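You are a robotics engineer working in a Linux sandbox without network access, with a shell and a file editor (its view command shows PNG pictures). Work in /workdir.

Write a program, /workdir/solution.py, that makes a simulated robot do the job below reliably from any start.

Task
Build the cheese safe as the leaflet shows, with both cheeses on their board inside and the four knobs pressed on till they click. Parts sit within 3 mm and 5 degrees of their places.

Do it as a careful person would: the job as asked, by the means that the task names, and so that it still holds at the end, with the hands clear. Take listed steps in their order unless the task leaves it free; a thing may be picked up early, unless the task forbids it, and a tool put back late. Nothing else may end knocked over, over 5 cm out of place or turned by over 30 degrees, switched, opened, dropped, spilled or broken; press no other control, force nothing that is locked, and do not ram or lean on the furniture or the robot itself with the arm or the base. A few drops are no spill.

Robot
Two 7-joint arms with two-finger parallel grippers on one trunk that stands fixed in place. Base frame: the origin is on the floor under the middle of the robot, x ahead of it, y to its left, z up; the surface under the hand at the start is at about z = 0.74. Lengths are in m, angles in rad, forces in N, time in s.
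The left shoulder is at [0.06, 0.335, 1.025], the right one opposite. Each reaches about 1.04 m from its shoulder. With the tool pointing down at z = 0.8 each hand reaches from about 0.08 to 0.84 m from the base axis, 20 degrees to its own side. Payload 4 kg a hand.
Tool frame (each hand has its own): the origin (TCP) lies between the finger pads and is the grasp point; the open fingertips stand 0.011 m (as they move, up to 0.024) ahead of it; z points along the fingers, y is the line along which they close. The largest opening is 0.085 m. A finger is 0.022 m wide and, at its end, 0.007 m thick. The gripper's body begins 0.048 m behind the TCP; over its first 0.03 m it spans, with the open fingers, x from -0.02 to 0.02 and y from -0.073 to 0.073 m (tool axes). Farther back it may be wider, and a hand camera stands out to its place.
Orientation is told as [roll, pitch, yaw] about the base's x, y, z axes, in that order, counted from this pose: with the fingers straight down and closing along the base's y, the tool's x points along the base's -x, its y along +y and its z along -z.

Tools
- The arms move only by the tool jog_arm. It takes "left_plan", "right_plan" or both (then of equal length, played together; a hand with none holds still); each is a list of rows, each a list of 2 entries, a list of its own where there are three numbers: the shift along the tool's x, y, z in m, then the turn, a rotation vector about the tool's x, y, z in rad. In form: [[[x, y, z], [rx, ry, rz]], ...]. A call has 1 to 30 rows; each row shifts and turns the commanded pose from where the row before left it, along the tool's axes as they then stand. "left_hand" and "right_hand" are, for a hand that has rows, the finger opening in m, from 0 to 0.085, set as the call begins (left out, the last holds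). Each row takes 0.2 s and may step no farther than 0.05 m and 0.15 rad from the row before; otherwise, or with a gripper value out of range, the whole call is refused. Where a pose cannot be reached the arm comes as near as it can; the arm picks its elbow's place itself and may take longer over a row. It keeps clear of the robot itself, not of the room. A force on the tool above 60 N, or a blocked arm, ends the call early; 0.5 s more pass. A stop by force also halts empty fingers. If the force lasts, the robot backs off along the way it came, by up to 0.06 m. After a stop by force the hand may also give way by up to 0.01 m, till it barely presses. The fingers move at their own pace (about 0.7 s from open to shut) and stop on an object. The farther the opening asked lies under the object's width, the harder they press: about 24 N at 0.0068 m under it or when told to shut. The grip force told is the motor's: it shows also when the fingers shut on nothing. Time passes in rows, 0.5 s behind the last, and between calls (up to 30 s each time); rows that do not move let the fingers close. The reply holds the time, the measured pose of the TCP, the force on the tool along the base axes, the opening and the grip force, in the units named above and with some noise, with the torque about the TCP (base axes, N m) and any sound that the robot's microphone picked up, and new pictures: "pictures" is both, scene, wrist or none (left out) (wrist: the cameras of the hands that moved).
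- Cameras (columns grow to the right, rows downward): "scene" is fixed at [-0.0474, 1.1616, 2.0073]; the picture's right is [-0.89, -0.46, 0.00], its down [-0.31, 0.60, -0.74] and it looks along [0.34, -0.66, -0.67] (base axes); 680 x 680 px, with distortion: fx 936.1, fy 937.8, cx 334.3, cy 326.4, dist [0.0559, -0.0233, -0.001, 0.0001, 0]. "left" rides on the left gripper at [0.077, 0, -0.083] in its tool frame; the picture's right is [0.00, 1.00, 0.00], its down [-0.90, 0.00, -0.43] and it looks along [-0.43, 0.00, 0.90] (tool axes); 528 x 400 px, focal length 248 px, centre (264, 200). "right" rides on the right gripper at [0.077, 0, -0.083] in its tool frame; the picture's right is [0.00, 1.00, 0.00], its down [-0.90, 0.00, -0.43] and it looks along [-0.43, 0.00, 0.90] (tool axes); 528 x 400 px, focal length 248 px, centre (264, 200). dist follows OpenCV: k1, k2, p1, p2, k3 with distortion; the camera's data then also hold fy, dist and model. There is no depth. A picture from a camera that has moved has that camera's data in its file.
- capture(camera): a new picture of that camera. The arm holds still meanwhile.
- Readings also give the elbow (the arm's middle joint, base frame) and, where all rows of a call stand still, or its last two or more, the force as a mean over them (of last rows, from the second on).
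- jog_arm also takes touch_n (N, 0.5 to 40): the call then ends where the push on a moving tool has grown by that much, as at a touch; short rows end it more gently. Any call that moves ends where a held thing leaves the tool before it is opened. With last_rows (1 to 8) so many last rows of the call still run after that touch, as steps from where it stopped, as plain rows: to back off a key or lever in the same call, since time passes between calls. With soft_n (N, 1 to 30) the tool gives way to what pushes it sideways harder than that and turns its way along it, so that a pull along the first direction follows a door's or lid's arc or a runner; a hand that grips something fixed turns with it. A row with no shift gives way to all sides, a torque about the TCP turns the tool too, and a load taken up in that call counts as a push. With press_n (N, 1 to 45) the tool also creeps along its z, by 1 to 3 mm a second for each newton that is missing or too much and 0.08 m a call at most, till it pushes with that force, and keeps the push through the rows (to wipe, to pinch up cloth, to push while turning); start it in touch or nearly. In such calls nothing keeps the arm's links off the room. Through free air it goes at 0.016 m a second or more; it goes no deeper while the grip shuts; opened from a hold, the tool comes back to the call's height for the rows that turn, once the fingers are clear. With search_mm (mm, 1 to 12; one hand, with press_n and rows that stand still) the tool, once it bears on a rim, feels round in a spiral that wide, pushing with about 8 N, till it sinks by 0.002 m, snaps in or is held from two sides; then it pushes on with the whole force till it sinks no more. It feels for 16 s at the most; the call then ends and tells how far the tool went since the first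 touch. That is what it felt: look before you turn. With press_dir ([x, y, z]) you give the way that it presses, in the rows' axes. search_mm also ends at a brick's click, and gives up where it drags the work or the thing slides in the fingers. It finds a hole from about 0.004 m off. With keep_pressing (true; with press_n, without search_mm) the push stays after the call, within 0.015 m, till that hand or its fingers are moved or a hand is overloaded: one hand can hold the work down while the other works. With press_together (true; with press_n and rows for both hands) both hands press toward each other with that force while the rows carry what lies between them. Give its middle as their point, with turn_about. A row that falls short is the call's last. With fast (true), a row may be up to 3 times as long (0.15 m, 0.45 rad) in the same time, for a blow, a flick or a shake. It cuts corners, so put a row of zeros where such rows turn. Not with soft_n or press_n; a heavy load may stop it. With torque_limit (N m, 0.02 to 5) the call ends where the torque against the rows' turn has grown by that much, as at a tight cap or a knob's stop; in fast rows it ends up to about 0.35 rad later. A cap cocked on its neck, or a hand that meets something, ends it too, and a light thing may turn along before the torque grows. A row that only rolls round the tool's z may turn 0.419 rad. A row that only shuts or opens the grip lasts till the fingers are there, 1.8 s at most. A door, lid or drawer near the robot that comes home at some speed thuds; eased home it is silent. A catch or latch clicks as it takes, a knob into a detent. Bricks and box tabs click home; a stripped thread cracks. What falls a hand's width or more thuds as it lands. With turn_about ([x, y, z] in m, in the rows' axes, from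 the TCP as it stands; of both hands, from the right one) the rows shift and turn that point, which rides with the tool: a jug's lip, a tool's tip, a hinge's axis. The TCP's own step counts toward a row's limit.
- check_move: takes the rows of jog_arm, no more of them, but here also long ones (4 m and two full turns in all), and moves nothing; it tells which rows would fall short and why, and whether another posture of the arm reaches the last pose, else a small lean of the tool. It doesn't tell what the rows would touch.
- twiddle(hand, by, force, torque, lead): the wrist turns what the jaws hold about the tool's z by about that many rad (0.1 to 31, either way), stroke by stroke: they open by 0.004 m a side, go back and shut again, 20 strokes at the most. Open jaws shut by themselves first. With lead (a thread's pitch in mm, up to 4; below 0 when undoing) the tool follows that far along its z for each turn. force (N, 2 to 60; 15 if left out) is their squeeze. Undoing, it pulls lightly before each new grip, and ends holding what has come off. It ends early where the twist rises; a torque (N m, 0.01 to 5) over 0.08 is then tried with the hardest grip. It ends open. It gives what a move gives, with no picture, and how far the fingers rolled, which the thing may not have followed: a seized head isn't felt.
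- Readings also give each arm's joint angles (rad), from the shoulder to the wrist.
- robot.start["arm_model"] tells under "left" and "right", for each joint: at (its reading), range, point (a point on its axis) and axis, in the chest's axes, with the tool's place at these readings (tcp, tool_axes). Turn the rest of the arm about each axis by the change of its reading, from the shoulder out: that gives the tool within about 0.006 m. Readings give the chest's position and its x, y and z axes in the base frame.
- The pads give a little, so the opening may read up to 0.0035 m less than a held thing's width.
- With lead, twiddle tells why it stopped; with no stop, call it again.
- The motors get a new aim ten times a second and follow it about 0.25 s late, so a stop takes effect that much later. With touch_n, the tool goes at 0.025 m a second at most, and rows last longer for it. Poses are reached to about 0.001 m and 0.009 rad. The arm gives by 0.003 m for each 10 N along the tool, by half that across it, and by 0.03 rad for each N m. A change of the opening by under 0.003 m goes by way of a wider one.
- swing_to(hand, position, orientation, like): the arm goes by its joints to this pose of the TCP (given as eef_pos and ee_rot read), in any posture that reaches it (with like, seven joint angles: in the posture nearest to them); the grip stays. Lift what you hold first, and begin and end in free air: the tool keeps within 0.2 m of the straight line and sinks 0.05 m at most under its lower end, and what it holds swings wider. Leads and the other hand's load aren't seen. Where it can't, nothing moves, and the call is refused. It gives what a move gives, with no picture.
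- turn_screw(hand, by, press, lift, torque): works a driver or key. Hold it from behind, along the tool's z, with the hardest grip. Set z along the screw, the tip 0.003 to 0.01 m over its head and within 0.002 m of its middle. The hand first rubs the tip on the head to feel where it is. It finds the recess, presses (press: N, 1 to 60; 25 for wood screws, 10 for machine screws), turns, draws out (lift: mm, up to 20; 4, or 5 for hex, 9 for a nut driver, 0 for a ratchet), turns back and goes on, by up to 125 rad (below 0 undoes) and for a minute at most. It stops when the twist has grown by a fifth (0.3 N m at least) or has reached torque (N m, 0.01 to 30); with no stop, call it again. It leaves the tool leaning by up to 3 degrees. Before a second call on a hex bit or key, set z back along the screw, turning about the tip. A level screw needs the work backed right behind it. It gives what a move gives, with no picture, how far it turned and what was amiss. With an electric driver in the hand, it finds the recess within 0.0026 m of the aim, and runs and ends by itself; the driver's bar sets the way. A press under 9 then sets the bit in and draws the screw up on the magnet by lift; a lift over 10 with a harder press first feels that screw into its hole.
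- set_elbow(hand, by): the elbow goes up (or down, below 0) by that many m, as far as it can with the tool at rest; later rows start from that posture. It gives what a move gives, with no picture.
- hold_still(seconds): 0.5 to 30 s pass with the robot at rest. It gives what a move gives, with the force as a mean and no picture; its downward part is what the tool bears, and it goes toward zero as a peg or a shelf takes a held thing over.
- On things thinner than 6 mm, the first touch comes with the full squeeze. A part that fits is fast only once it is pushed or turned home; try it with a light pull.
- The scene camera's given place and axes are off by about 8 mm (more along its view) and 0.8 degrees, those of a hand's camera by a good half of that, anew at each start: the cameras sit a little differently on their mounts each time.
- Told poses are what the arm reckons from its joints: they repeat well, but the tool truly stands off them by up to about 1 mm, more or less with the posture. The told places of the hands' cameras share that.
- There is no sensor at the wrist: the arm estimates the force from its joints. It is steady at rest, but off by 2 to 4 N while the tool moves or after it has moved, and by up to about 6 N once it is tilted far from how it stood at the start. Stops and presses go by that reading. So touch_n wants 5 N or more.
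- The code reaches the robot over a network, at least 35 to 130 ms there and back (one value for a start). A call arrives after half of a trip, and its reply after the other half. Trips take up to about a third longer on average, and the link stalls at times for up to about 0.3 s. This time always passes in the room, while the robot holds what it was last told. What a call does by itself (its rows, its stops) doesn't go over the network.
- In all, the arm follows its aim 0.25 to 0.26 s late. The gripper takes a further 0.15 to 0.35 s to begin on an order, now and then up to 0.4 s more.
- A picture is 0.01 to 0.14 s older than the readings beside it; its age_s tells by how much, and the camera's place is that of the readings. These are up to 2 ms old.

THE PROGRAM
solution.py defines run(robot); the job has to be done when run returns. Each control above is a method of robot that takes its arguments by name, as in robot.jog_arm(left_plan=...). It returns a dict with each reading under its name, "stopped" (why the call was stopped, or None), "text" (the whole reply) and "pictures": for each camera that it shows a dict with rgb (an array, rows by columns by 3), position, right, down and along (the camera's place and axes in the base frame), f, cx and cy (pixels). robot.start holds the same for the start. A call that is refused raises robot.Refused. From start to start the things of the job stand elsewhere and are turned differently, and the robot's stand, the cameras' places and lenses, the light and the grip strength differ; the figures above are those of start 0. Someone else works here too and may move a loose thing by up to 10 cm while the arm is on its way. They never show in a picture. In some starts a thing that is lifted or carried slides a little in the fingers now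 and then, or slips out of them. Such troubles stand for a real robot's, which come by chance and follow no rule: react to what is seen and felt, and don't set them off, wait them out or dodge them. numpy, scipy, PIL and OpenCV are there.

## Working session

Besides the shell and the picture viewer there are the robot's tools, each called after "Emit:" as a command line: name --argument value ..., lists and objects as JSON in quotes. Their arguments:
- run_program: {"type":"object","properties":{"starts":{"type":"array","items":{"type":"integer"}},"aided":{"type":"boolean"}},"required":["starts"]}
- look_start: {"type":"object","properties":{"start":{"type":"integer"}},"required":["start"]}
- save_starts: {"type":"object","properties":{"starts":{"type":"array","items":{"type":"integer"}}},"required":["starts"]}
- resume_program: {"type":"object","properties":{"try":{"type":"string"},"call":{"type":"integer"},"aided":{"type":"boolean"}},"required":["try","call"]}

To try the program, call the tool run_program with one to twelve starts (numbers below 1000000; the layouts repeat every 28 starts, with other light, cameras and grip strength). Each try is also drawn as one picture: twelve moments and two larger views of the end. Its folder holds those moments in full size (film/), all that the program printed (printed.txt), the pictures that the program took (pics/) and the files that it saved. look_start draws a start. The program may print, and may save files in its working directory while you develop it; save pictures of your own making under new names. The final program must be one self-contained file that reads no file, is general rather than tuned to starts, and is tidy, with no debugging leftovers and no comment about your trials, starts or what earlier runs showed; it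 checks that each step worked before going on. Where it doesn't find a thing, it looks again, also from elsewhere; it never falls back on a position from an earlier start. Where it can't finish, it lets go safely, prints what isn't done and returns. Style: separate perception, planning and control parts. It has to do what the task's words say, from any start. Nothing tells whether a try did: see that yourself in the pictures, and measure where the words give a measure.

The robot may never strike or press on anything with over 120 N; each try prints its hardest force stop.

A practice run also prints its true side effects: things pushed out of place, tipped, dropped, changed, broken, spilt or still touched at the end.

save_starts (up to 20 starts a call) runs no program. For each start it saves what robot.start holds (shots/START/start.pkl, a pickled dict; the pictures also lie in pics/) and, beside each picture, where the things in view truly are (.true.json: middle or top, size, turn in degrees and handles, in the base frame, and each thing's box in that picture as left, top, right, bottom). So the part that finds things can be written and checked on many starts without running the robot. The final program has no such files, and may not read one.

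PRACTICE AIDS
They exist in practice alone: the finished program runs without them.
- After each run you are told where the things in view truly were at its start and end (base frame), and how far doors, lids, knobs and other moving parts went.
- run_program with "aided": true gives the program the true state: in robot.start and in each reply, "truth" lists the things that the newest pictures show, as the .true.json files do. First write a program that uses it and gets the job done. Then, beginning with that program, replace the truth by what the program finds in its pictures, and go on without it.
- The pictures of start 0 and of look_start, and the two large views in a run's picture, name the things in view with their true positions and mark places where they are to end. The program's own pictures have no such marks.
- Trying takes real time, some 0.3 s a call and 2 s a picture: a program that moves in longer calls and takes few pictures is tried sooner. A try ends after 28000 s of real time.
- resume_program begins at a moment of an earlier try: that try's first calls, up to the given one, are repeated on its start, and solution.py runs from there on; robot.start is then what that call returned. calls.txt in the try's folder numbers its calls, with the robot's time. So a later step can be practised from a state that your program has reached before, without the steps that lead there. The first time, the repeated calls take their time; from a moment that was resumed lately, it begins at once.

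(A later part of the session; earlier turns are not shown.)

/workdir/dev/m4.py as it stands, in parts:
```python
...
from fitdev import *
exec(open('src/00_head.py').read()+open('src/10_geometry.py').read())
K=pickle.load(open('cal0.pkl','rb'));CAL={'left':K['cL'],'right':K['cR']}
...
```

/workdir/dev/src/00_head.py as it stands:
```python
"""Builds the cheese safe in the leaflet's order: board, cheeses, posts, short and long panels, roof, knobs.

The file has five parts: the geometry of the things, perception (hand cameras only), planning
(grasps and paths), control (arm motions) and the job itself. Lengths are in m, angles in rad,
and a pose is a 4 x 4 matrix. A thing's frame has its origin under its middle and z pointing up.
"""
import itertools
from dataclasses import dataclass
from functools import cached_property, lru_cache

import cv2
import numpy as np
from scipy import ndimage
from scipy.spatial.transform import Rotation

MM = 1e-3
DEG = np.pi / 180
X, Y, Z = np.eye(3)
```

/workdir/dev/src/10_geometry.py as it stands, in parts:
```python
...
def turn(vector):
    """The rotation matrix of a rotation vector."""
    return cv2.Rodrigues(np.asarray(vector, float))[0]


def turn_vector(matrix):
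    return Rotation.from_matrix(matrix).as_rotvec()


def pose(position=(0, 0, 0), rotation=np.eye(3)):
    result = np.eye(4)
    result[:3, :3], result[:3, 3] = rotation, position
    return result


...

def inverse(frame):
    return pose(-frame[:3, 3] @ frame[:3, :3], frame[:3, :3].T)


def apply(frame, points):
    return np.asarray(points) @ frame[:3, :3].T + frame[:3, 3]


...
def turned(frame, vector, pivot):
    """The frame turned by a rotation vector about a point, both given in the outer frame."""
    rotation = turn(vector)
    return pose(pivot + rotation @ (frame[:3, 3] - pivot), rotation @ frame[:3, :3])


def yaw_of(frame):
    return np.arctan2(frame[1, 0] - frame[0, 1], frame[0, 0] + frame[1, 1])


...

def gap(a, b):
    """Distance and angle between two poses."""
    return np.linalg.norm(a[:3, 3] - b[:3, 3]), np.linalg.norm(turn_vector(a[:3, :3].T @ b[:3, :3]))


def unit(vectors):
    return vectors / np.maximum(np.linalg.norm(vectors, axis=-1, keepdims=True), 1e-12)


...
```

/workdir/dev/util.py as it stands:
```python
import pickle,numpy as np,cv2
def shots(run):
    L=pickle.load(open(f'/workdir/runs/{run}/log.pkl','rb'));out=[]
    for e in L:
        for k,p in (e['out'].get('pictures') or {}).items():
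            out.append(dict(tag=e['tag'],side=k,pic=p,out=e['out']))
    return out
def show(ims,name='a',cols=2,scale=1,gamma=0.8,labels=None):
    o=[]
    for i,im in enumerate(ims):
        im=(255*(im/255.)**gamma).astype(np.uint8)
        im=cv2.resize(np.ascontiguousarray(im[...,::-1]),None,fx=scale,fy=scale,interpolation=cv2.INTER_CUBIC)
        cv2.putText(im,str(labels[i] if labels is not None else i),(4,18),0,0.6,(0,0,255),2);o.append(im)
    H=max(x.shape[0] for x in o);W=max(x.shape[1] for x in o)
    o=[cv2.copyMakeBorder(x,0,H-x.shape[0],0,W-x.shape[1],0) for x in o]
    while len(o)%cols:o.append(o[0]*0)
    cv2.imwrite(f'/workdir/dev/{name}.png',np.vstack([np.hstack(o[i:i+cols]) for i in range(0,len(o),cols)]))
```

View /workdir/dev/a.png

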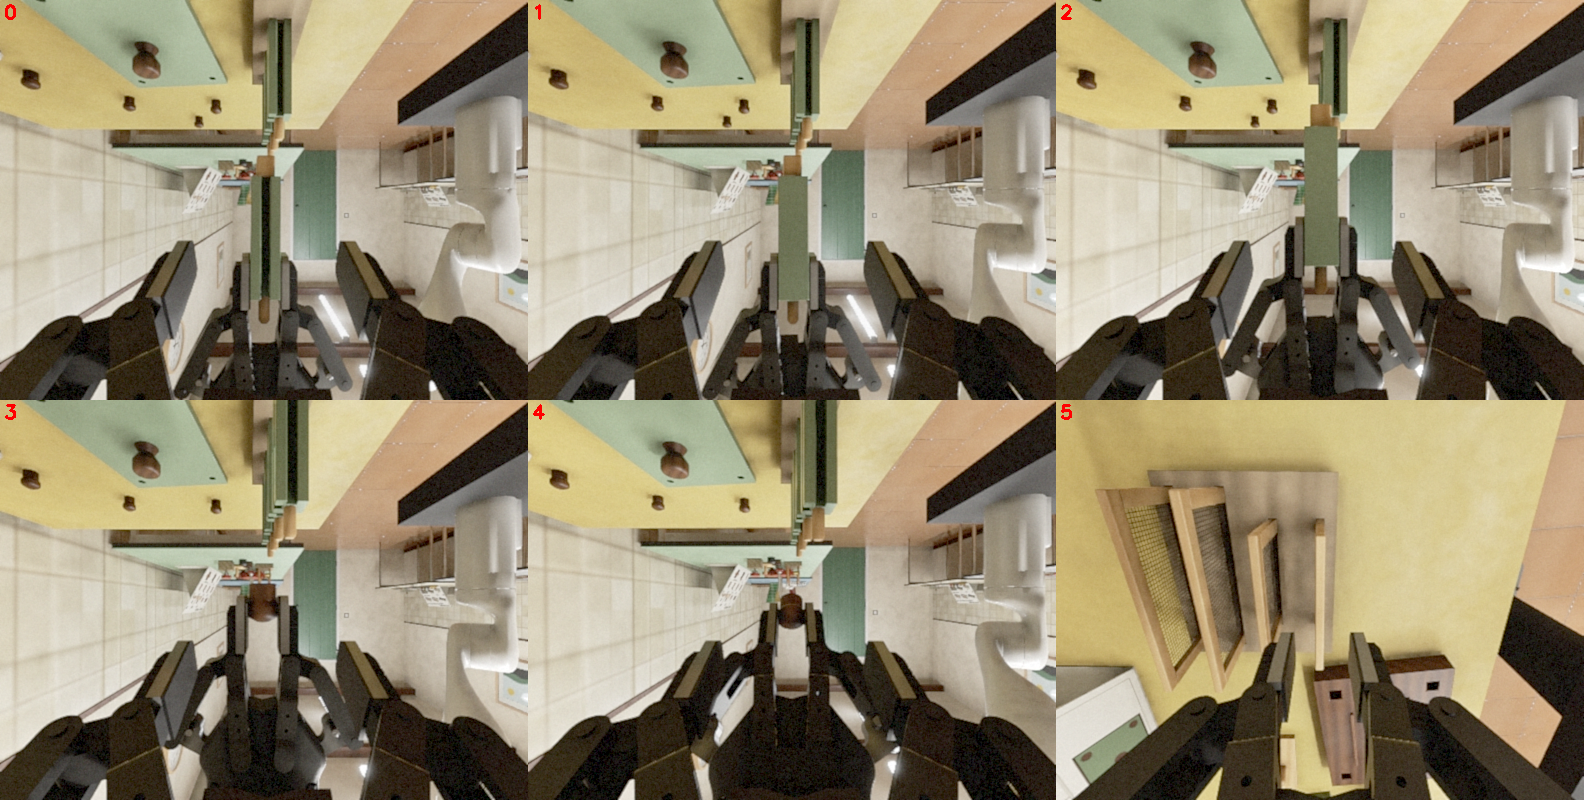

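```bash
cd /workdir/dev; cat > trace.py <<'E'


# ---- dev only: logging and replay ----
import pickle as _pickle, os as _os, time as _time, traceback as _traceback
class _Trace:
    def __init__(s, robot, replay=None, upto=0):
        s._r = robot; s.Refused = robot.Refused; s.log = []; s.pre = []
        s.start = robot.start
        if replay:
            import sys; sys.path.insert(0, '/workdir/dev')
            from util import load_log
            old = load_log(replay); s.start = old[0][2]; s.pre = []
            for e in old[1:]:
                if e[3] <= upto: s.pre.append(e)
        s.n = 0; s.log.append(('start', {}, s._slim(s.start), 0))
        s.fed = len(s.pre)
    def _slim(s, o):
        if not isinstance(o, dict): return o
        o = dict(o)
        if o.get('pictures'):
            o['pictures'] = {k: {**{a: b for a, b in p.items() if a != 'rgb'}, 'png': cv2.imencode('.png', p['rgb'])[1]} for k, p in o['pictures'].items()}
        return o
    def __getattr__(s, name):
        def call(**kw):
            s.n += 1
            if s.pre:
                e = s.pre.pop(0); assert e[0] == name, (e[0], name, s.n); o = e[2]
                if isinstance(o, str): s.log.append((name, kw, o, s.n)); raise s.Refused(o)
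            else:
                try: o = getattr(s._r, name)(**kw)
                except s.Refused as error:
                    s.log.append((name, kw, str(error), s.n)); raise
            s.log.append((name, kw, s._slim(o), s.n)); _STATE['n'] = s.n
            return o
        return call
_STATE = {'n': 0}
_run = run
def run(robot):
    t = _Trace(robot, *_RESUME); t0 = _time.time(); c0 = _time.process_time()
    try: _run(t)
    except Exception: print(_traceback.format_exc())
    finally:
        _pickle.dump(t.log, open('log.pkl', 'wb'))
        if '_NOTES' in globals(): open('notes.txt', 'w').write('\n'.join(_NOTES))
        print('calls', t.n, 'real %.0f cpu %.0f' % (_time.time() - t0, _time.process_time() - c0))
E
cat >> util.py <<'E'
import glob
def rundir(run):
    return glob.glob(f'/workdir/runs/{int(run):03d}_*')[0] if str(run).isdigit() else f'/workdir/runs/{run}'
def load_log(run):
    L=pickle.load(open(rundir(run)+'/log.pkl','rb'))
    for e in L:
        if isinstance(e[2],dict):
            for p in (e[2].get('pictures') or {}).values():
                if 'png' in p: p['rgb']=cv2.imdecode(p.pop('png'),1)
    return L
E
cat > src/40_linkage.py <<'E'


# ======================================================================================
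# Planning
# ======================================================================================

class Linkage:
    """The joints of one arm: where they put the tool, and which angles reach a pose."""

    REACH = 0.726
    WRIST = 0.31
    BENT = np.array([0, 0.6, 0, 1.3, 0, 1.2, 0])
    ELBOW_UP = np.array([1, 1, 0, 1, 1, 1, 1])

    def __init__(self, model, chest):
        self.rest = np.array(model["at"])
        self.low, self.high = np.array(model["range"]).T
        self.points = apply(chest, model["point"])
        self.axes = unit(np.array(model["axis"]) @ chest[:3, :3].T)
        self.tool = chest @ pose(model["tcp"], turn(turn_vector(np.array(model["tool_axes"]).T)))
        self.shoulder = self.points[1]

    def forward(self, angles):
        """The tool's pose and its Jacobian."""
        rotation, shift, axes, points = np.eye(3), np.zeros(3), [], []
        for axis, point, change in zip(self.axes, self.points, angles - self.rest):
            axes.append(rotation @ axis)
            points.append(rotation @ point + shift)
            rotation = rotation @ turn(axis * change)
            shift = points[-1] - rotation @ point
        tool = pose(shift, rotation) @ self.tool
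        return tool, np.vstack([np.cross(axes, tool[:3, 3] - points).T, np.transpose(axes)])

    def solve(self, target, angles, joints=np.ones(7)):
        """The angles nearest to the given ones that reach the target, or None."""
        for _ in range(40):
            tool, jacobian = self.forward(angles)
            error = np.r_[target[:3, 3] - tool[:3, 3], turn_vector(target[:3, :3] @ tool[:3, :3].T)]
            if np.abs(error).max() < 1e-3:
                return angles
            jacobian = jacobian * joints
            step = jacobian.T @ np.linalg.solve(jacobian @ jacobian.T + 1e-5 * np.eye(6), error)
            angles = angles + step * min(1, 0.5 / np.abs(step).max())
        return None

    def allows(self, angles):
        margin = np.array([0.1, 0.1, 0.1, 0.02, 0.1, 0.08, 0.15])
        return angles is not None and np.all((angles > self.low + margin) & (angles < self.high - margin))

    def posture(self, target):
        """The elbow-up angles that reach the target, or None."""
        angles = self.BENT.copy()
        angles[0] = (self.bearing(target) - self.bearing(self.forward(angles)[0])) * self.axes[0, 2]
        tool, jacobian = self.forward(angles)
        angles[6] = wrapped(yaw_of(target @ inverse(tool))) * np.sign(jacobian[5, 6])
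        angles = self.solve(target, angles, self.ELBOW_UP)
        return wrapped(angles) if angles is not None and self.allows(wrapped(angles)) else None

    def stretch(self, tool):
        """From the shoulder to the wrist."""
        return tool[..., :3, 3] - self.WRIST * tool[..., :3, 2] - self.shoulder

    def bearing(self, tool):
        stretch = self.stretch(tool)
        return np.arctan2(stretch[..., 1], stretch[..., 0])

    def eased(self, tool):
        """The pose, leaned about its TCP as little as it takes to come within reach."""
        for _ in range(60):
            stretch = self.stretch(tool)
            if np.linalg.norm(stretch) <= self.REACH:
                break
            tool = turned(tool, unit(np.cross(tool[:3, 2], stretch)) * DEG, tool[:3, 3])
        return tool
E
python3 - <<'E'
s=open('src/10_geometry.py').read()
s=s.replace('''def inverse(frame):''','''def hand_pose(position, heading, pitch=0.0):
    """The tool pointing down, its camera on the side of the heading and its fingers leaning that way by pitch."""
    return pose(position, turn(heading * Z) @ turn(-pitch * Y) @ np.diag([1.0, -1, -1]))


def inverse(frame):''')
s=s.replace('''def gap(a, b):''','''def wrapped(angle):
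    return (angle + np.pi) % (2 * np.pi) - np.pi


def gap(a, b):''')
open('src/10_geometry.py','w').write(s)
E
cat > exp/survey.py <<'E'
DOWN=np.diag([-1.,1,-1])
def run(robot):
    st=robot.start;chest=pose(st['chest position'],np.array(st['chest axes']).T)
    L={s:Linkage(st['arm_model'][s],chest) for s in('left','right')}
    def swing(s,T):
        q=L[s].posture(T)
        o=robot.swing_to(hand=s,position=T[:3,3].tolist(),orientation=Rotation.from_matrix(T[:3,:3]@DOWN).as_euler('xyz').tolist(),like=q.tolist())
        d=np.abs(np.array(o[s+'_joint angles'])-q).max()
        if d>0.1 or o['stopped']: print(s,np.round(q,2),o[s+'_joint angles'],o['stopped'])
    def look(s): robot.jog_arm(**{s+'_plan':[[[0,0,0],[0,0,0]]]},pictures='wrist')
    park=lambda g:hand_pose((.36,g*.56,1.08),g*.6)
    swing('right',park(-1))
    for s,g,y in(('left',1,.15),('right',-1,-.30)):
        for p,h,pi in (((.62,.06,1.12),0,25),((.66,.02,1.04),-90,10),((.62,-.04,1.02),90,10),((.56,-.12,1.02),-140,0)):
            swing(s,hand_pose((p[0],y+g*p[1],p[2]),g*h*DEG,pi*DEG));look(s)
        swing(s,park(g))
E
cat src/00_head.py src/10_geometry.py src/40_linkage.py exp/survey.py > ../solution.py; echo "_RESUME=()" >> ../solution.py; cat trace.py >> ../solution.py
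python3 - <<'E'
import pickle,time
exec(open('../solution.py').read())
for n in (0,7):
  st=pickle.load(open(f'../shots/{n}/start.pkl','rb'));chest=pose(st['chest position'],np.array(st['chest axes']).T)
  L={s:Linkage(st['arm_model'][s],chest) for s in('left','right')}
  for s,g,y in(('left',1,.15),('right',-1,-.30)):
    for p,h,pi in (((.62,.06,1.12),0,25),((.66,.02,1.04),-90,10),((.62,-.04,1.02),90,10),((.56,-.12,1.02),-140,0)):
        t=time.time();T=hand_pose((p[0],y+g*p[1],p[2]),g*h*DEG,pi*DEG);q=L[s].posture(T);print(s,q if q is None else np.round(q,2),round(np.linalg.norm(L[s].stretch(T)),3),round(time.time()-t,4))
E
```

```text
left [ 0.27  0.32  0.    1.33  0.13  1.07 -0.31] 0.584 0.0025
left [ 0.17  0.78  0.    0.73 -0.17  1.6   1.39] 0.689 0.0019
left [ 0.45  0.82  0.    0.71  0.16  1.69 -2.01] 0.694 0.0018
left [0.54 0.69 0.   0.94 0.   1.51 1.91] 0.661 0.0022
right [-0.07  0.28  0.    1.38 -0.04  1.04  0.08] 0.572 0.0015
right [-0.07  0.75  0.    0.78 -0.17  1.62  1.64] 0.683 0.0016
right [ 0.22  0.67  0.    1.    0.17  1.51 -1.8 ] 0.65 0.0016
right [0.29 0.53 0.   1.23 0.   1.39 2.15] 0.607 0.0016
left [ 0.27  0.32  0.    1.33  0.13  1.07 -0.31] 0.583 0.0029
left [ 0.17  0.78  0.    0.74 -0.17  1.6   1.39] 0.688 0.0017
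left [ 0.45  0.82  0.    0.71  0.16  1.69 -2.01] 0.693 0.0016
left [ 0.54  0.69  0.    0.94 -0.    1.51  1.91] 0.659 0.0017
right [-0.07  0.28  0.    1.38 -0.04  1.04  0.08] 0.568 0.0016
right [-0.07  0.75  0.    0.78 -0.17  1.62  1.64] 0.678 0.0016
right [ 0.22  0.67  0.    1.    0.17  1.51 -1.8 ] 0.643 0.0018
right [ 0.29  0.53  0.    1.23 -0.    1.39  2.15] 0.6 0.0017
```

Emit:
run_program --starts '[35,47,52]'

```text
start 35: the program ran to its end; ended at 95 s after 19 calls; force stops 0; side effects: none; picture: runs/010_start35/film.png
truly, at the start (base frame, m): cheese safe base middle [0.652, -0.229, 0.757], turned -177.0 degrees; corner post middle [0.504, 0.1, 0.811], turned -118.0 degrees; corner post middle [0.481, 0.056, 0.811], turned -118.0 degrees; corner post middle [0.457, 0.012, 0.811], turned -118.0 degrees; corner post middle [0.434, -0.032, 0.811], turned -118.0 degrees; short gauze panel middle [0.555, -0.444, 0.792], turned -109.0 degrees; short gauze panel middle [0.593, -0.458, 0.792], turned -109.0 degrees; long gauze panel middle [0.631, -0.471, 0.792], turned -109.0 degrees; long gauze panel middle [0.668, -0.484, 0.792], turned -109.0 degrees; cheese board middle [0.441, -0.237, 0.758], turned -79.0 degrees; small goat cheese middle [0.754, -0.67, 0.755], turned 119.0 degrees; small goat cheese middle [0.451, -0.355, 0.755], turned 173.0 degrees; cheese safe roof middle [0.713, 0.091, 0.761], turned 2.0 degrees; wooden knob middle [0.726, 0.314, 0.753], turned -168.0 degrees; wooden knob middle [0.566, 0.314, 0.753], turned 45.0 degrees; wooden knob middle [0.518, 0.203, 0.753], turned 56.0 degrees
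truly, at the end (base frame, m): cheese safe base middle [0.652, -0.229, 0.757], turned -177.0 degrees; corner post middle [0.504, 0.1, 0.811], turned -118.0 degrees; corner post middle [0.481, 0.056, 0.811], turned -118.0 degrees; corner post middle [0.457, 0.012, 0.811], turned -118.0 degrees; corner post middle [0.434, -0.032, 0.811], turned -118.0 degrees; short gauze panel middle [0.555, -0.444, 0.792], turned -109.0 degrees; short gauze panel middle [0.593, -0.458, 0.792], turned -109.0 degrees; long gauze panel middle [0.631, -0.471, 0.792], turned -109.0 degrees; long gauze panel middle [0.668, -0.484, 0.792], turned -109.0 degrees; cheese board middle [0.441, -0.237, 0.758], turned -79.0 degrees; small goat cheese middle [0.754, -0.67, 0.755], turned 119.0 degrees; small goat cheese middle [0.451, -0.355, 0.755], turned 173.0 degrees; cheese safe roof middle [0.713, 0.091, 0.761], turned 2.0 degrees; wooden knob middle [0.726, 0.314, 0.753], turned -168.0 degrees; wooden knob middle [0.566, 0.314, 0.753], turned 45.0 degrees; wooden knob middle [0.518, 0.203, 0.753], turned 56.0 degrees
calls 19 real 51 cpu 0

start 47: the program ran to its end; ended at 96 s after 19 calls; force stops 0; side effects: none; picture: runs/010_start47/film.png
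truly, at the start (base frame, m): cheese safe base middle [0.561, -0.161, 0.757], turned -78.0 degrees; corner post middle [0.506, 0.17, 0.811], turned -84.0 degrees; corner post middle [0.511, 0.121, 0.811], turned -84.0 degrees; corner post middle [0.517, 0.071, 0.811], turned -84.0 degrees; corner post middle [0.522, 0.021, 0.811], turned -84.0 degrees; short gauze panel middle [0.705, -0.371, 0.792], turned -90.0 degrees; short gauze panel middle [0.745, -0.371, 0.792], turned -90.0 degrees; long gauze panel middle [0.785, -0.371, 0.792], turned -90.0 degrees; long gauze panel middle [0.825, -0.37, 0.792], turned -90.0 degrees; cheese board middle [0.727, -0.556, 0.758], turned 71.0 degrees; small goat cheese middle [0.893, -0.439, 0.755], turned -25.0 degrees; small goat cheese middle [0.603, -0.551, 0.755], turned -111.0 degrees; cheese safe roof middle [0.74, 0.11, 0.761], turned 112.0 degrees; wooden knob middle [0.64, 0.374, 0.753], turned -168.0 degrees; wooden knob middle [0.758, 0.321, 0.753], turned -28.0 degrees; wooden knob middle [0.588, 0.296, 0.753], turned 173.0 degrees
truly, at the end (base frame, m): cheese safe base middle [0.561, -0.161, 0.757], turned -78.0 degrees; corner post middle [0.506, 0.17, 0.811], turned -84.0 degrees; corner post middle [0.511, 0.121, 0.811], turned -84.0 degrees; corner post middle [0.517, 0.071, 0.811], turned -84.0 degrees; corner post middle [0.522, 0.021, 0.811], turned -84.0 degrees; short gauze panel middle [0.705, -0.371, 0.792], turned -90.0 degrees; short gauze panel middle [0.745, -0.371, 0.792], turned -90.0 degrees; long gauze panel middle [0.785, -0.371, 0.792], turned -90.0 degrees; long gauze panel middle [0.825, -0.37, 0.792], turned -90.0 degrees; cheese board middle [0.727, -0.556, 0.758], turned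 71.0 degrees; small goat cheese middle [0.893, -0.439, 0.755], turned -25.0 degrees; small goat cheese middle [0.603, -0.551, 0.755], turned -111.0 degrees; cheese safe roof middle [0.74, 0.11, 0.761], turned 112.0 degrees; wooden knob middle [0.64, 0.374, 0.753], turned -168.0 degrees; wooden knob middle [0.758, 0.321, 0.753], turned -28.0 degrees; wooden knob middle [0.588, 0.296, 0.753], turned 173.0 degrees
calls 19 real 50 cpu 0

start 52: the program ran to its end; ended at 94 s after 19 calls; force stops 0; side effects: none; picture: runs/010_start52/film.png
truly, at the start (base frame, m): cheese safe base middle [0.748, -0.147, 0.757], turned -170.0 degrees; corner post middle [0.558, 0.106, 0.811], turned -108.0 degrees; corner post middle [0.543, 0.058, 0.811], turned -108.0 degrees; corner post middle [0.528, 0.011, 0.811], turned -108.0 degrees; corner post middle [0.513, -0.037, 0.811], turned -108.0 degrees; short gauze panel middle [0.628, -0.361, 0.792], turned -115.0 degrees; short gauze panel middle [0.665, -0.378, 0.792], turned -115.0 degrees; long gauze panel middle [0.701, -0.395, 0.792], turned -115.0 degrees; long gauze panel middle [0.737, -0.412, 0.792], turned -115.0 degrees; cheese board middle [0.551, -0.164, 0.758], turned -70.0 degrees; small goat cheese middle [0.529, -0.424, 0.755], turned -52.0 degrees; small goat cheese middle [0.729, -0.594, 0.755], turned 171.0 degrees; cheese safe roof middle [0.736, 0.121, 0.761], turned 97.0 degrees; wooden knob middle [0.927, 0.077, 0.753], turned -50.0 degrees; wooden knob middle [0.789, 0.297, 0.753], turned -97.0 degrees; wooden knob middle [0.748, 0.306, 0.753], turned 89.0 degrees
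truly, at the end (base frame, m): cheese safe base middle [0.748, -0.147, 0.757], turned -170.0 degrees; corner post middle [0.558, 0.106, 0.811], turned -108.0 degrees; corner post middle [0.543, 0.058, 0.811], turned -108.0 degrees; corner post middle [0.528, 0.011, 0.811], turned -108.0 degrees; corner post middle [0.513, -0.037, 0.811], turned -108.0 degrees; short gauze panel middle [0.628, -0.361, 0.792], turned -115.0 degrees; short gauze panel middle [0.665, -0.378, 0.792], turned -115.0 degrees; long gauze panel middle [0.701, -0.395, 0.792], turned -115.0 degrees; long gauze panel middle [0.737, -0.412, 0.792], turned -115.0 degrees; cheese board middle [0.551, -0.164, 0.758], turned -70.0 degrees; small goat cheese middle [0.529, -0.424, 0.755], turned -52.0 degrees; small goat cheese middle [0.729, -0.594, 0.755], turned 171.0 degrees; cheese safe roof middle [0.736, 0.121, 0.761], turned 97.0 degrees; wooden knob middle [0.927, 0.077, 0.753], turned -50.0 degrees; wooden knob middle [0.789, 0.297, 0.753], turned -97.0 degrees; wooden knob middle [0.748, 0.306, 0.753], turned 89.0 degrees
calls 19 real 51 cpu 0
```

```bash
cd /workdir/dev; cat >> util.py <<'E'
def pics(run):
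    return [dict(n=e[3],side=k,pic=p,out=e[2]) for e in load_log(run)[1:] if isinstance(e[2],dict) for k,p in (e[2].get('pictures') or {}).items()]
E
python3 - <<'E'
from util import *
S=pics('010_start35')+pics('010_start52')
show([s['pic']['rgb'] for s in S],cols=4,gamma=1,scale=0.9)
E
stat -c '%y %n' ../runs/010_*/log.pkl ../runs/010_*/solution.py
```

```text
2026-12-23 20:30:05.849118667 +0000 ../runs/010_start35/log.pkl
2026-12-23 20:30:04.277259098 +0000 ../runs/010_start47/log.pkl
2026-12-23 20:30:05.791327095 +0000 ../runs/010_start52/log.pkl
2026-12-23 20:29:14.159984674 +0000 ../runs/010_start35/solution.py
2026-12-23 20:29:13.530559438 +0000 ../runs/010_start47/solution.py
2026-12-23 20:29:13.951345701 +0000 ../runs/010_start52/solution.py
```

View /workdir/dev/a.png

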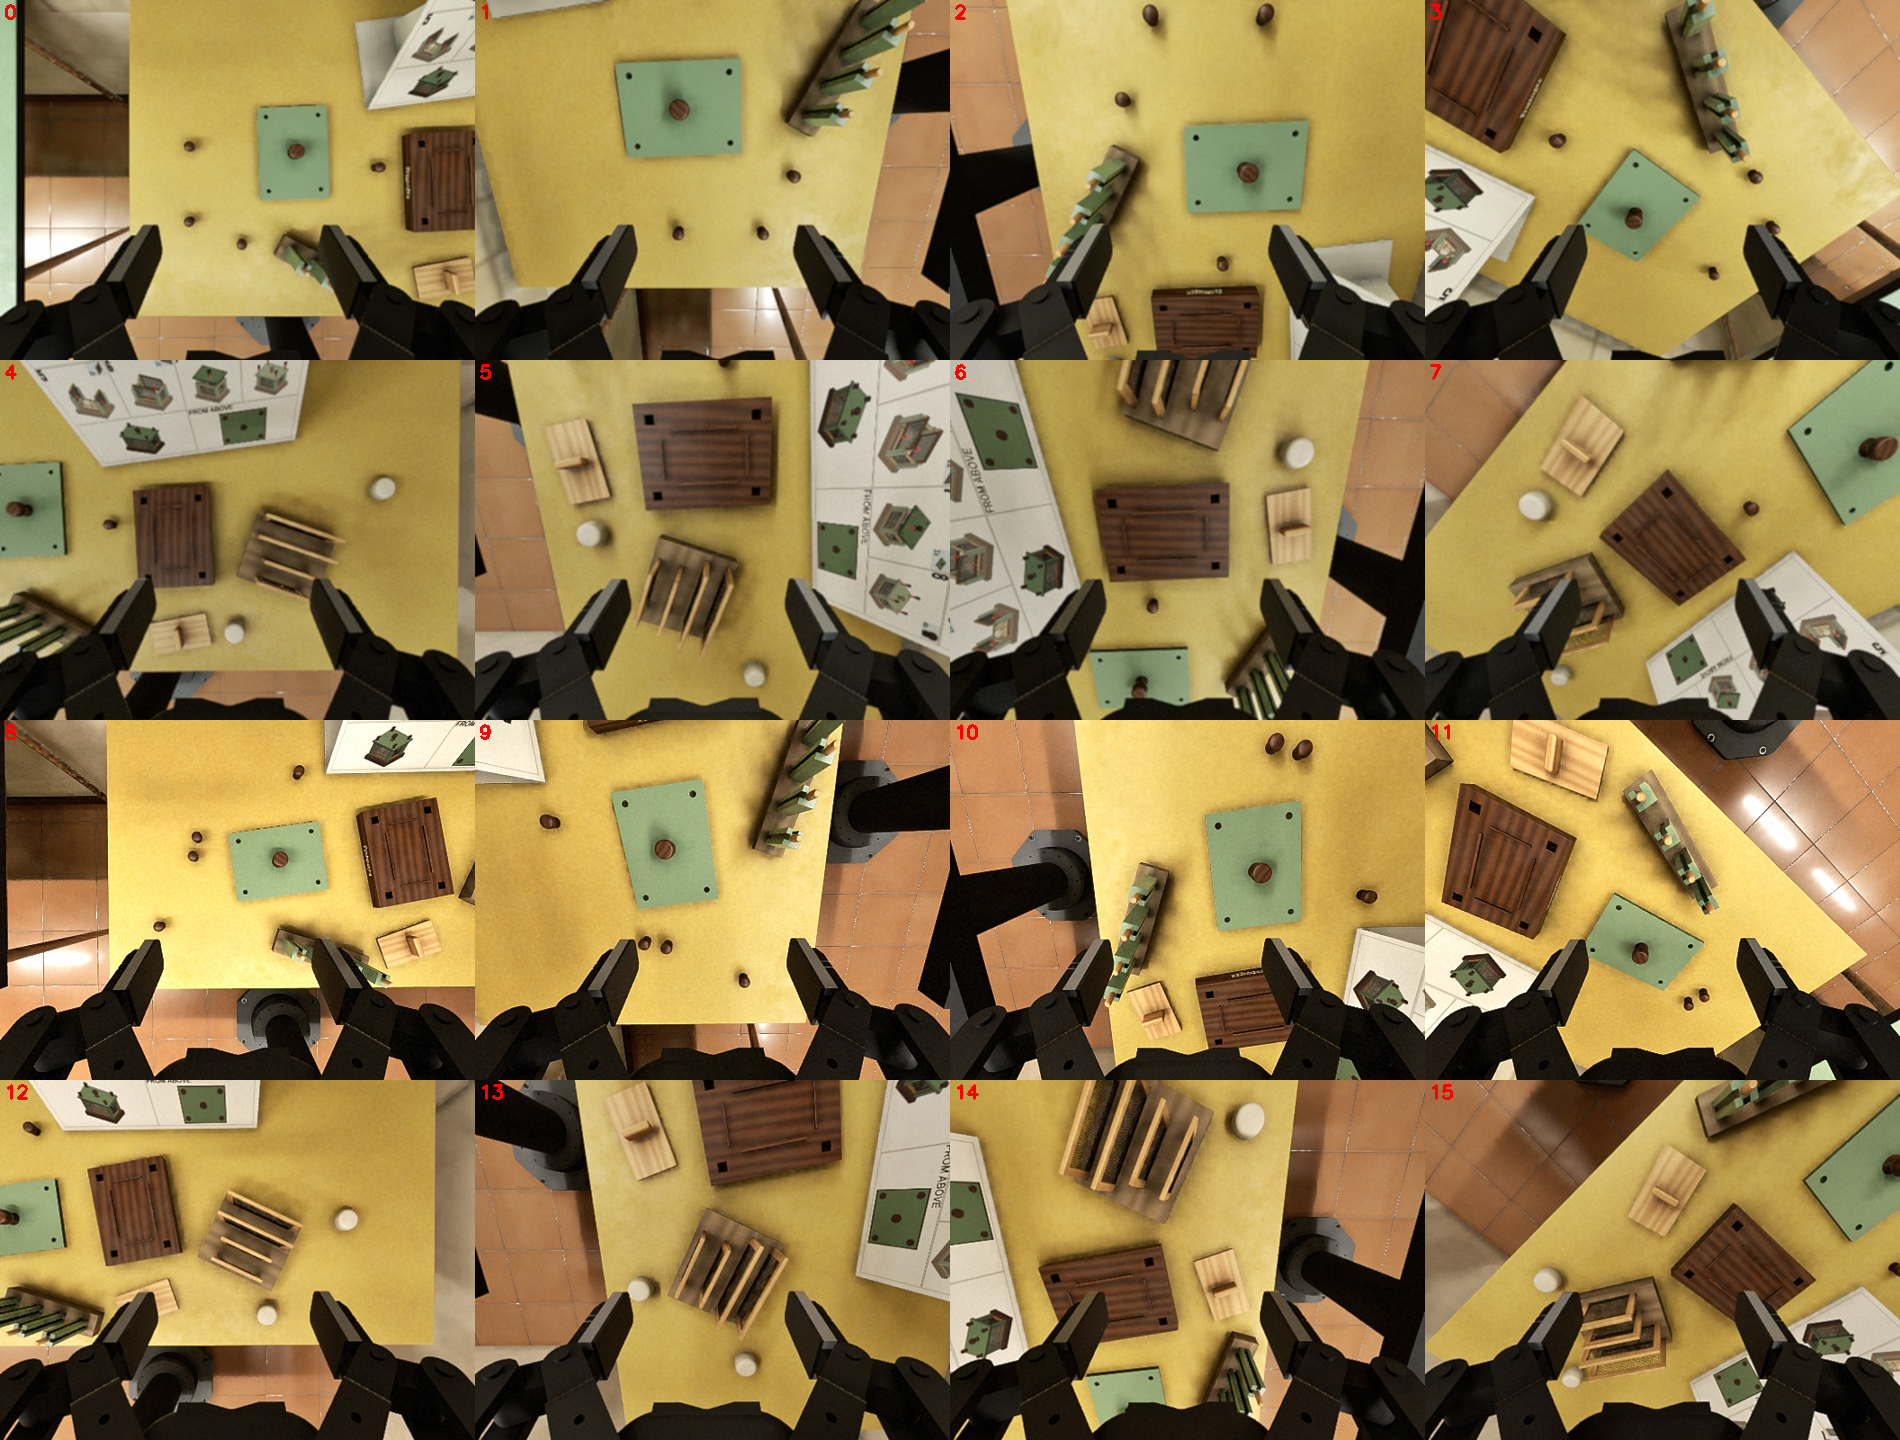

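Emit:
run_program --starts '[29,33,39,43,45,48,51,54]'

```text
start 29: the program ran to its end; ended at 94 s after 19 calls; force stops 0; side effects: none; picture: runs/011_start29/film.png
truly, at the start (base frame, m): cheese safe base middle [0.692, -0.174, 0.757], turned 10.0 degrees; corner post middle [0.575, 0.221, 0.811], turned -90.0 degrees; corner post middle [0.575, 0.171, 0.811], turned -90.0 degrees; corner post middle [0.575, 0.121, 0.811], turned -90.0 degrees; corner post middle [0.574, 0.071, 0.811], turned -90.0 degrees; short gauze panel middle [0.694, -0.398, 0.792], turned -98.0 degrees; short gauze panel middle [0.734, -0.404, 0.792], turned -98.0 degrees; long gauze panel middle [0.774, -0.41, 0.792], turned -98.0 degrees; long gauze panel middle [0.813, -0.415, 0.792], turned -98.0 degrees; cheese board middle [0.509, -0.167, 0.758], turned 95.0 degrees; small goat cheese middle [0.722, -0.646, 0.755], turned 20.0 degrees; small goat cheese middle [0.505, -0.384, 0.755], turned -161.0 degrees; cheese safe roof middle [0.698, 0.089, 0.761], turned -89.0 degrees; wooden knob middle [0.578, -0.049, 0.753], turned 71.0 degrees; wooden knob middle [0.813, 0.046, 0.753], turned -4.0 degrees; wooden knob middle [0.497, 0.102, 0.753], turned 6.0 degrees
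truly, at the end (base frame, m): cheese safe base middle [0.692, -0.174, 0.757], turned 10.0 degrees; corner post middle [0.575, 0.221, 0.811], turned -90.0 degrees; corner post middle [0.575, 0.171, 0.811], turned -90.0 degrees; corner post middle [0.575, 0.121, 0.811], turned -90.0 degrees; corner post middle [0.574, 0.071, 0.811], turned -90.0 degrees; short gauze panel middle [0.694, -0.398, 0.792], turned -98.0 degrees; short gauze panel middle [0.734, -0.404, 0.792], turned -98.0 degrees; long gauze panel middle [0.774, -0.41, 0.792], turned -98.0 degrees; long gauze panel middle [0.813, -0.415, 0.792], turned -98.0 degrees; cheese board middle [0.509, -0.167, 0.758], turned 95.0 degrees; small goat cheese middle [0.722, -0.646, 0.755], turned 20.0 degrees; small goat cheese middle [0.505, -0.384, 0.755], turned -161.0 degrees; cheese safe roof middle [0.698, 0.089, 0.761], turned -89.0 degrees; wooden knob middle [0.578, -0.049, 0.753], turned 71.0 degrees; wooden knob middle [0.813, 0.046, 0.753], turned -4.0 degrees; wooden knob middle [0.497, 0.102, 0.753], turned 6.0 degrees
calls 19 real 49 cpu 0

start 33: the program ran to its end; ended at 95 s after 19 calls; force stops 0; side effects: none; picture: runs/011_start33/film.png
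truly, at the start (base frame, m): cheese safe base middle [0.442, -0.137, 0.757], turned -179.0 degrees; corner post middle [0.428, 0.241, 0.811], turned -84.0 degrees; corner post middle [0.434, 0.191, 0.811], turned -84.0 degrees; corner post middle [0.439, 0.141, 0.811], turned -84.0 degrees; corner post middle [0.444, 0.092, 0.811], turned -84.0 degrees; short gauze panel middle [0.519, -0.359, 0.792], turned -77.0 degrees; short gauze panel middle [0.558, -0.35, 0.792], turned -77.0 degrees; long gauze panel middle [0.597, -0.341, 0.792], turned -77.0 degrees; long gauze panel middle [0.636, -0.332, 0.792], turned -77.0 degrees; cheese board middle [0.632, -0.543, 0.758], turned -139.0 degrees; small goat cheese middle [0.386, -0.541, 0.755], turned -28.0 degrees; small goat cheese middle [0.738, -0.42, 0.755], turned -28.0 degrees; cheese safe roof middle [0.586, 0.191, 0.761], turned -84.0 degrees; wooden knob middle [0.507, 0.356, 0.753], turned 40.0 degrees; wooden knob middle [0.613, 0.343, 0.753], turned 143.0 degrees; wooden knob middle [0.528, 0.036, 0.753], turned -59.0 degrees
truly, at the end (base frame, m): cheese safe base middle [0.442, -0.137, 0.757], turned -179.0 degrees; corner post middle [0.428, 0.241, 0.811], turned -84.0 degrees; corner post middle [0.434, 0.191, 0.811], turned -84.0 degrees; corner post middle [0.439, 0.141, 0.811], turned -84.0 degrees; corner post middle [0.444, 0.092, 0.811], turned -84.0 degrees; short gauze panel middle [0.519, -0.359, 0.792], turned -77.0 degrees; short gauze panel middle [0.558, -0.35, 0.792], turned -77.0 degrees; long gauze panel middle [0.597, -0.341, 0.792], turned -77.0 degrees; long gauze panel middle [0.636, -0.332, 0.792], turned -77.0 degrees; cheese board middle [0.632, -0.543, 0.758], turned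 -139.0 degrees; small goat cheese middle [0.386, -0.541, 0.755], turned -28.0 degrees; small goat cheese middle [0.738, -0.42, 0.755], turned -28.0 degrees; cheese safe roof middle [0.586, 0.191, 0.761], turned -84.0 degrees; wooden knob middle [0.507, 0.356, 0.753], turned 40.0 degrees; wooden knob middle [0.613, 0.343, 0.753], turned 143.0 degrees; wooden knob middle [0.528, 0.036, 0.753], turned -59.0 degrees
calls 19 real 47 cpu 0

start 39: the program ran to its end; ended at 95 s after 19 calls; force stops 0; side effects: none; picture: runs/011_start39/film.png
truly, at the start (base frame, m): cheese safe base middle [0.476, -0.045, 0.757], turned 179.0 degrees; corner post middle [0.459, 0.238, 0.811], turned -97.0 degrees; corner post middle [0.454, 0.188, 0.811], turned -97.0 degrees; corner post middle [0.448, 0.138, 0.811], turned -97.0 degrees; corner post middle [0.442, 0.089, 0.811], turned -97.0 degrees; short gauze panel middle [0.582, -0.343, 0.792], turned -87.0 degrees; short gauze panel middle [0.622, -0.341, 0.792], turned -87.0 degrees; long gauze panel middle [0.662, -0.338, 0.792], turned -87.0 degrees; long gauze panel middle [0.702, -0.336, 0.792], turned -87.0 degrees; cheese board middle [0.399, -0.243, 0.758], turned -64.0 degrees; small goat cheese middle [0.511, -0.21, 0.755], turned -125.0 degrees; small goat cheese middle [0.457, -0.412, 0.755], turned -75.0 degrees; cheese safe roof middle [0.594, 0.198, 0.761], turned -90.0 degrees; wooden knob middle [0.55, 0.406, 0.753], turned 145.0 degrees; wooden knob middle [0.381, 0.089, 0.753], turned -78.0 degrees; wooden knob middle [0.752, 0.156, 0.753], turned -63.0 degrees
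truly, at the end (base frame, m): cheese safe base middle [0.476, -0.045, 0.757], turned 179.0 degrees; corner post middle [0.459, 0.238, 0.811], turned -97.0 degrees; corner post middle [0.454, 0.188, 0.811], turned -97.0 degrees; corner post middle [0.448, 0.138, 0.811], turned -97.0 degrees; corner post middle [0.442, 0.089, 0.811], turned -97.0 degrees; short gauze panel middle [0.582, -0.343, 0.792], turned -87.0 degrees; short gauze panel middle [0.622, -0.341, 0.792], turned -87.0 degrees; long gauze panel middle [0.662, -0.338, 0.792], turned -87.0 degrees; long gauze panel middle [0.702, -0.336, 0.792], turned -87.0 degrees; cheese board middle [0.399, -0.243, 0.758], turned -64.0 degrees; small goat cheese middle [0.511, -0.21, 0.755], turned -125.0 degrees; small goat cheese middle [0.457, -0.412, 0.755], turned -75.0 degrees; cheese safe roof middle [0.594, 0.198, 0.761], turned -90.0 degrees; wooden knob middle [0.55, 0.406, 0.753], turned 145.0 degrees; wooden knob middle [0.381, 0.089, 0.753], turned -78.0 degrees; wooden knob middle [0.752, 0.156, 0.753], turned -63.0 degrees
calls 19 real 49 cpu 0

start 43: the program ran to its end; ended at 95 s after 19 calls; force stops 0; side effects: none; picture: runs/011_start43/film.png
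truly, at the start (base frame, m): cheese safe base middle [0.54, -0.134, 0.757], turned 179.0 degrees; corner post middle [0.539, 0.235, 0.811], turned -104.0 degrees; corner post middle [0.527, 0.187, 0.811], turned -104.0 degrees; corner post middle [0.516, 0.138, 0.811], turned -104.0 degrees; corner post middle [0.504, 0.09, 0.811], turned -104.0 degrees; short gauze panel middle [0.704, -0.302, 0.792], turned -88.0 degrees; short gauze panel middle [0.744, -0.3, 0.792], turned -88.0 degrees; long gauze panel middle [0.784, -0.299, 0.792], turned -88.0 degrees; long gauze panel middle [0.824, -0.298, 0.792], turned -88.0 degrees; cheese board middle [0.764, -0.109, 0.758], turned 93.0 degrees; small goat cheese middle [0.566, -0.519, 0.755], turned -94.0 degrees; small goat cheese middle [0.564, -0.33, 0.755], turned -118.0 degrees; cheese safe roof middle [0.691, 0.111, 0.761], turned -107.0 degrees; wooden knob middle [0.865, 0.219, 0.753], turned 35.0 degrees; wooden knob middle [0.572, 0.36, 0.753], turned 81.0 degrees; wooden knob middle [0.562, 0.405, 0.753], turned 151.0 degrees
truly, at the end (base frame, m): cheese safe base middle [0.54, -0.134, 0.757], turned 179.0 degrees; corner post middle [0.539, 0.235, 0.811], turned -104.0 degrees; corner post middle [0.527, 0.187, 0.811], turned -104.0 degrees; corner post middle [0.516, 0.138, 0.811], turned -104.0 degrees; corner post middle [0.504, 0.09, 0.811], turned -104.0 degrees; short gauze panel middle [0.704, -0.302, 0.792], turned -88.0 degrees; short gauze panel middle [0.744, -0.3, 0.792], turned -88.0 degrees; long gauze panel middle [0.784, -0.299, 0.792], turned -88.0 degrees; long gauze panel middle [0.824, -0.298, 0.792], turned -88.0 degrees; cheese board middle [0.764, -0.109, 0.758], turned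 93.0 degrees; small goat cheese middle [0.566, -0.519, 0.755], turned -94.0 degrees; small goat cheese middle [0.564, -0.33, 0.755], turned -118.0 degrees; cheese safe roof middle [0.691, 0.111, 0.761], turned -107.0 degrees; wooden knob middle [0.865, 0.219, 0.753], turned 35.0 degrees; wooden knob middle [0.572, 0.36, 0.753], turned 81.0 degrees; wooden knob middle [0.562, 0.405, 0.753], turned 151.0 degrees
calls 19 real 57 cpu 0

start 45: the program ran to its end; ended at 95 s after 19 calls; force stops 0; side effects: none; picture: runs/011_start45/film.png
truly, at the start (base frame, m): cheese safe base middle [0.709, -0.176, 0.757], turned 4.0 degrees; corner post middle [0.534, 0.129, 0.811], turned -90.0 degrees; corner post middle [0.534, 0.079, 0.811], turned -90.0 degrees; corner post middle [0.534, 0.029, 0.811], turned -90.0 degrees; corner post middle [0.534, -0.021, 0.811], turned -90.0 degrees; short gauze panel middle [0.62, -0.427, 0.792], turned -77.0 degrees; short gauze panel middle [0.659, -0.419, 0.792], turned -77.0 degrees; long gauze panel middle [0.698, -0.41, 0.792], turned -77.0 degrees; long gauze panel middle [0.737, -0.401, 0.792], turned -77.0 degrees; cheese board middle [0.528, -0.163, 0.758], turned 91.0 degrees; small goat cheese middle [0.737, -0.567, 0.755], turned -57.0 degrees; small goat cheese middle [0.831, -0.529, 0.755], turned -38.0 degrees; cheese safe roof middle [0.665, 0.074, 0.761], turned -93.0 degrees; wooden knob middle [0.76, 0.272, 0.753], turned -99.0 degrees; wooden knob middle [0.568, 0.216, 0.753], turned 15.0 degrees; wooden knob middle [0.785, -0.023, 0.753], turned -2.0 degrees
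truly, at the end (base frame, m): cheese safe base middle [0.709, -0.176, 0.757], turned 4.0 degrees; corner post middle [0.534, 0.129, 0.811], turned -90.0 degrees; corner post middle [0.534, 0.079, 0.811], turned -90.0 degrees; corner post middle [0.534, 0.029, 0.811], turned -90.0 degrees; corner post middle [0.534, -0.021, 0.811], turned -90.0 degrees; short gauze panel middle [0.62, -0.427, 0.792], turned -77.0 degrees; short gauze panel middle [0.659, -0.419, 0.792], turned -77.0 degrees; long gauze panel middle [0.698, -0.41, 0.792], turned -77.0 degrees; long gauze panel middle [0.737, -0.401, 0.792], turned -77.0 degrees; cheese board middle [0.528, -0.163, 0.758], turned 91.0 degrees; small goat cheese middle [0.737, -0.567, 0.755], turned -57.0 degrees; small goat cheese middle [0.831, -0.529, 0.755], turned -38.0 degrees; cheese safe roof middle [0.665, 0.074, 0.761], turned -93.0 degrees; wooden knob middle [0.76, 0.272, 0.753], turned -99.0 degrees; wooden knob middle [0.568, 0.216, 0.753], turned 15.0 degrees; wooden knob middle [0.785, -0.023, 0.753], turned -2.0 degrees
calls 19 real 57 cpu 0

start 48: the program ran to its end; ended at 94 s after 19 calls; force stops 0; side effects: none; picture: runs/011_start48/film.png
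truly, at the start (base frame, m): cheese safe base middle [0.6, -0.193, 0.757], turned -62.0 degrees; corner post middle [0.469, 0.157, 0.811], turned -89.0 degrees; corner post middle [0.47, 0.107, 0.811], turned -89.0 degrees; corner post middle [0.471, 0.057, 0.811], turned -89.0 degrees; corner post middle [0.471, 0.007, 0.811], turned -89.0 degrees; short gauze panel middle [0.571, -0.474, 0.792], turned -75.0 degrees; short gauze panel middle [0.609, -0.464, 0.792], turned -75.0 degrees; long gauze panel middle [0.648, -0.454, 0.792], turned -75.0 degrees; long gauze panel middle [0.687, -0.444, 0.792], turned -75.0 degrees; cheese board middle [0.475, -0.564, 0.758], turned 92.0 degrees; small goat cheese middle [0.712, -0.612, 0.755], turned -73.0 degrees; small goat cheese middle [0.611, -0.688, 0.755], turned 35.0 degrees; cheese safe roof middle [0.593, 0.077, 0.761], turned -93.0 degrees; wooden knob middle [0.841, 0.304, 0.753], turned -89.0 degrees; wooden knob middle [0.779, 0.102, 0.753], turned -40.0 degrees; wooden knob middle [0.843, 0.117, 0.753], turned 100.0 degrees
truly, at the end (base frame, m): cheese safe base middle [0.6, -0.193, 0.757], turned -62.0 degrees; corner post middle [0.469, 0.157, 0.811], turned -89.0 degrees; corner post middle [0.47, 0.107, 0.811], turned -89.0 degrees; corner post middle [0.471, 0.057, 0.811], turned -89.0 degrees; corner post middle [0.471, 0.007, 0.811], turned -89.0 degrees; short gauze panel middle [0.571, -0.474, 0.792], turned -75.0 degrees; short gauze panel middle [0.609, -0.464, 0.792], turned -75.0 degrees; long gauze panel middle [0.648, -0.454, 0.792], turned -75.0 degrees; long gauze panel middle [0.687, -0.444, 0.792], turned -75.0 degrees; cheese board middle [0.475, -0.564, 0.758], turned 92.0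 degrees; small goat cheese middle [0.712, -0.612, 0.755], turned -73.0 degrees; small goat cheese middle [0.611, -0.688, 0.755], turned 35.0 degrees; cheese safe roof middle [0.593, 0.077, 0.761], turned -93.0 degrees; wooden knob middle [0.841, 0.304, 0.753], turned -89.0 degrees; wooden knob middle [0.779, 0.102, 0.753], turned -40.0 degrees; wooden knob middle [0.843, 0.117, 0.753], turned 100.0 degrees
calls 19 real 52 cpu 0

start 51: the program ran to its end; ended at 95 s after 19 calls; force stops 0; side effects: none; picture: runs/011_start51/film.png
truly, at the start (base frame, m): cheese safe base middle [0.503, -0.153, 0.757], turned -88.0 degrees; corner post middle [0.555, 0.19, 0.811], turned -105.0 degrees; corner post middle [0.543, 0.141, 0.811], turned -105.0 degrees; corner post middle [0.53, 0.093, 0.811], turned -105.0 degrees; corner post middle [0.517, 0.045, 0.811], turned -105.0 degrees; short gauze panel middle [0.535, -0.435, 0.792], turned -63.0 degrees; short gauze panel middle [0.571, -0.417, 0.792], turned -63.0 degrees; long gauze panel middle [0.607, -0.399, 0.792], turned -63.0 degrees; long gauze panel middle [0.643, -0.381, 0.792], turned -63.0 degrees; cheese board middle [0.76, -0.228, 0.758], turned -84.0 degrees; small goat cheese middle [0.589, -0.564, 0.755], turned 118.0 degrees; small goat cheese middle [0.641, -0.159, 0.755], turned 18.0 degrees; cheese safe roof middle [0.794, 0.29, 0.761], turned -77.0 degrees; wooden knob middle [0.553, 0.256, 0.753], turned 167.0 degrees; wooden knob middle [0.48, 0.256, 0.753], turned -67.0 degrees; wooden knob middle [0.534, 0.315, 0.753], turned 81.0 degrees
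truly, at the end (base frame, m): cheese safe base middle [0.503, -0.153, 0.757], turned -88.0 degrees; corner post middle [0.555, 0.19, 0.811], turned -105.0 degrees; corner post middle [0.543, 0.141, 0.811], turned -105.0 degrees; corner post middle [0.53, 0.093, 0.811], turned -105.0 degrees; corner post middle [0.517, 0.045, 0.811], turned -105.0 degrees; short gauze panel middle [0.535, -0.435, 0.792], turned -63.0 degrees; short gauze panel middle [0.571, -0.417, 0.792], turned -63.0 degrees; long gauze panel middle [0.607, -0.399, 0.792], turned -63.0 degrees; long gauze panel middle [0.643, -0.381, 0.792], turned -63.0 degrees; cheese board middle [0.76, -0.228, 0.758], turned -84.0 degrees; small goat cheese middle [0.589, -0.564, 0.755], turned 118.0 degrees; small goat cheese middle [0.641, -0.159, 0.755], turned 18.0 degrees; cheese safe roof middle [0.794, 0.29, 0.761], turned -77.0 degrees; wooden knob middle [0.553, 0.256, 0.753], turned 167.0 degrees; wooden knob middle [0.48, 0.256, 0.753], turned -67.0 degrees; wooden knob middle [0.534, 0.315, 0.753], turned 81.0 degrees
calls 19 real 55 cpu 0

start 54: the program ran to its end; ended at 96 s after 19 calls; force stops 0; side effects: none; picture: runs/011_start54/film.png
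truly, at the start (base frame, m): cheese safe base middle [0.629, -0.154, 0.757], turned -178.0 degrees; corner post middle [0.459, 0.173, 0.811], turned -65.0 degrees; corner post middle [0.48, 0.128, 0.811], turned -65.0 degrees; corner post middle [0.502, 0.082, 0.811], turned -65.0 degrees; corner post middle [0.523, 0.037, 0.811], turned -65.0 degrees; short gauze panel middle [0.643, -0.344, 0.792], turned -110.0 degrees; short gauze panel middle [0.68, -0.357, 0.792], turned -110.0 degrees; long gauze panel middle [0.718, -0.371, 0.792], turned -110.0 degrees; long gauze panel middle [0.756, -0.385, 0.792], turned -110.0 degrees; cheese board middle [0.509, -0.411, 0.758], turned -32.0 degrees; small goat cheese middle [0.636, -0.534, 0.755], turned 43.0 degrees; small goat cheese middle [0.919, -0.537, 0.755], turned -139.0 degrees; cheese safe roof middle [0.711, 0.142, 0.761], turned -149.0 degrees; wooden knob middle [0.596, 0.304, 0.753], turned -3.0 degrees; wooden knob middle [0.524, 0.268, 0.753], turned -39.0 degrees; wooden knob middle [0.738, 0.372, 0.753], turned 26.0 degrees
truly, at the end (base frame, m): cheese safe base middle [0.629, -0.154, 0.757], turned -178.0 degrees; corner post middle [0.459, 0.173, 0.811], turned -65.0 degrees; corner post middle [0.48, 0.128, 0.811], turned -65.0 degrees; corner post middle [0.502, 0.082, 0.811], turned -65.0 degrees; corner post middle [0.523, 0.037, 0.811], turned -65.0 degrees; short gauze panel middle [0.643, -0.344, 0.792], turned -110.0 degrees; short gauze panel middle [0.68, -0.357, 0.792], turned -110.0 degrees; long gauze panel middle [0.718, -0.371, 0.792], turned -110.0 degrees; long gauze panel middle [0.756, -0.385, 0.792], turned -110.0 degrees; cheese board middle [0.509, -0.411, 0.758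], turned -32.0 degrees; small goat cheese middle [0.636, -0.534, 0.755], turned 43.0 degrees; small goat cheese middle [0.919, -0.537, 0.755], turned -139.0 degrees; cheese safe roof middle [0.711, 0.142, 0.761], turned -149.0 degrees; wooden knob middle [0.596, 0.304, 0.753], turned -3.0 degrees; wooden knob middle [0.524, 0.268, 0.753], turned -39.0 degrees; wooden knob middle [0.738, 0.372, 0.753], turned 26.0 degrees
calls 19 real 55 cpu 0
```

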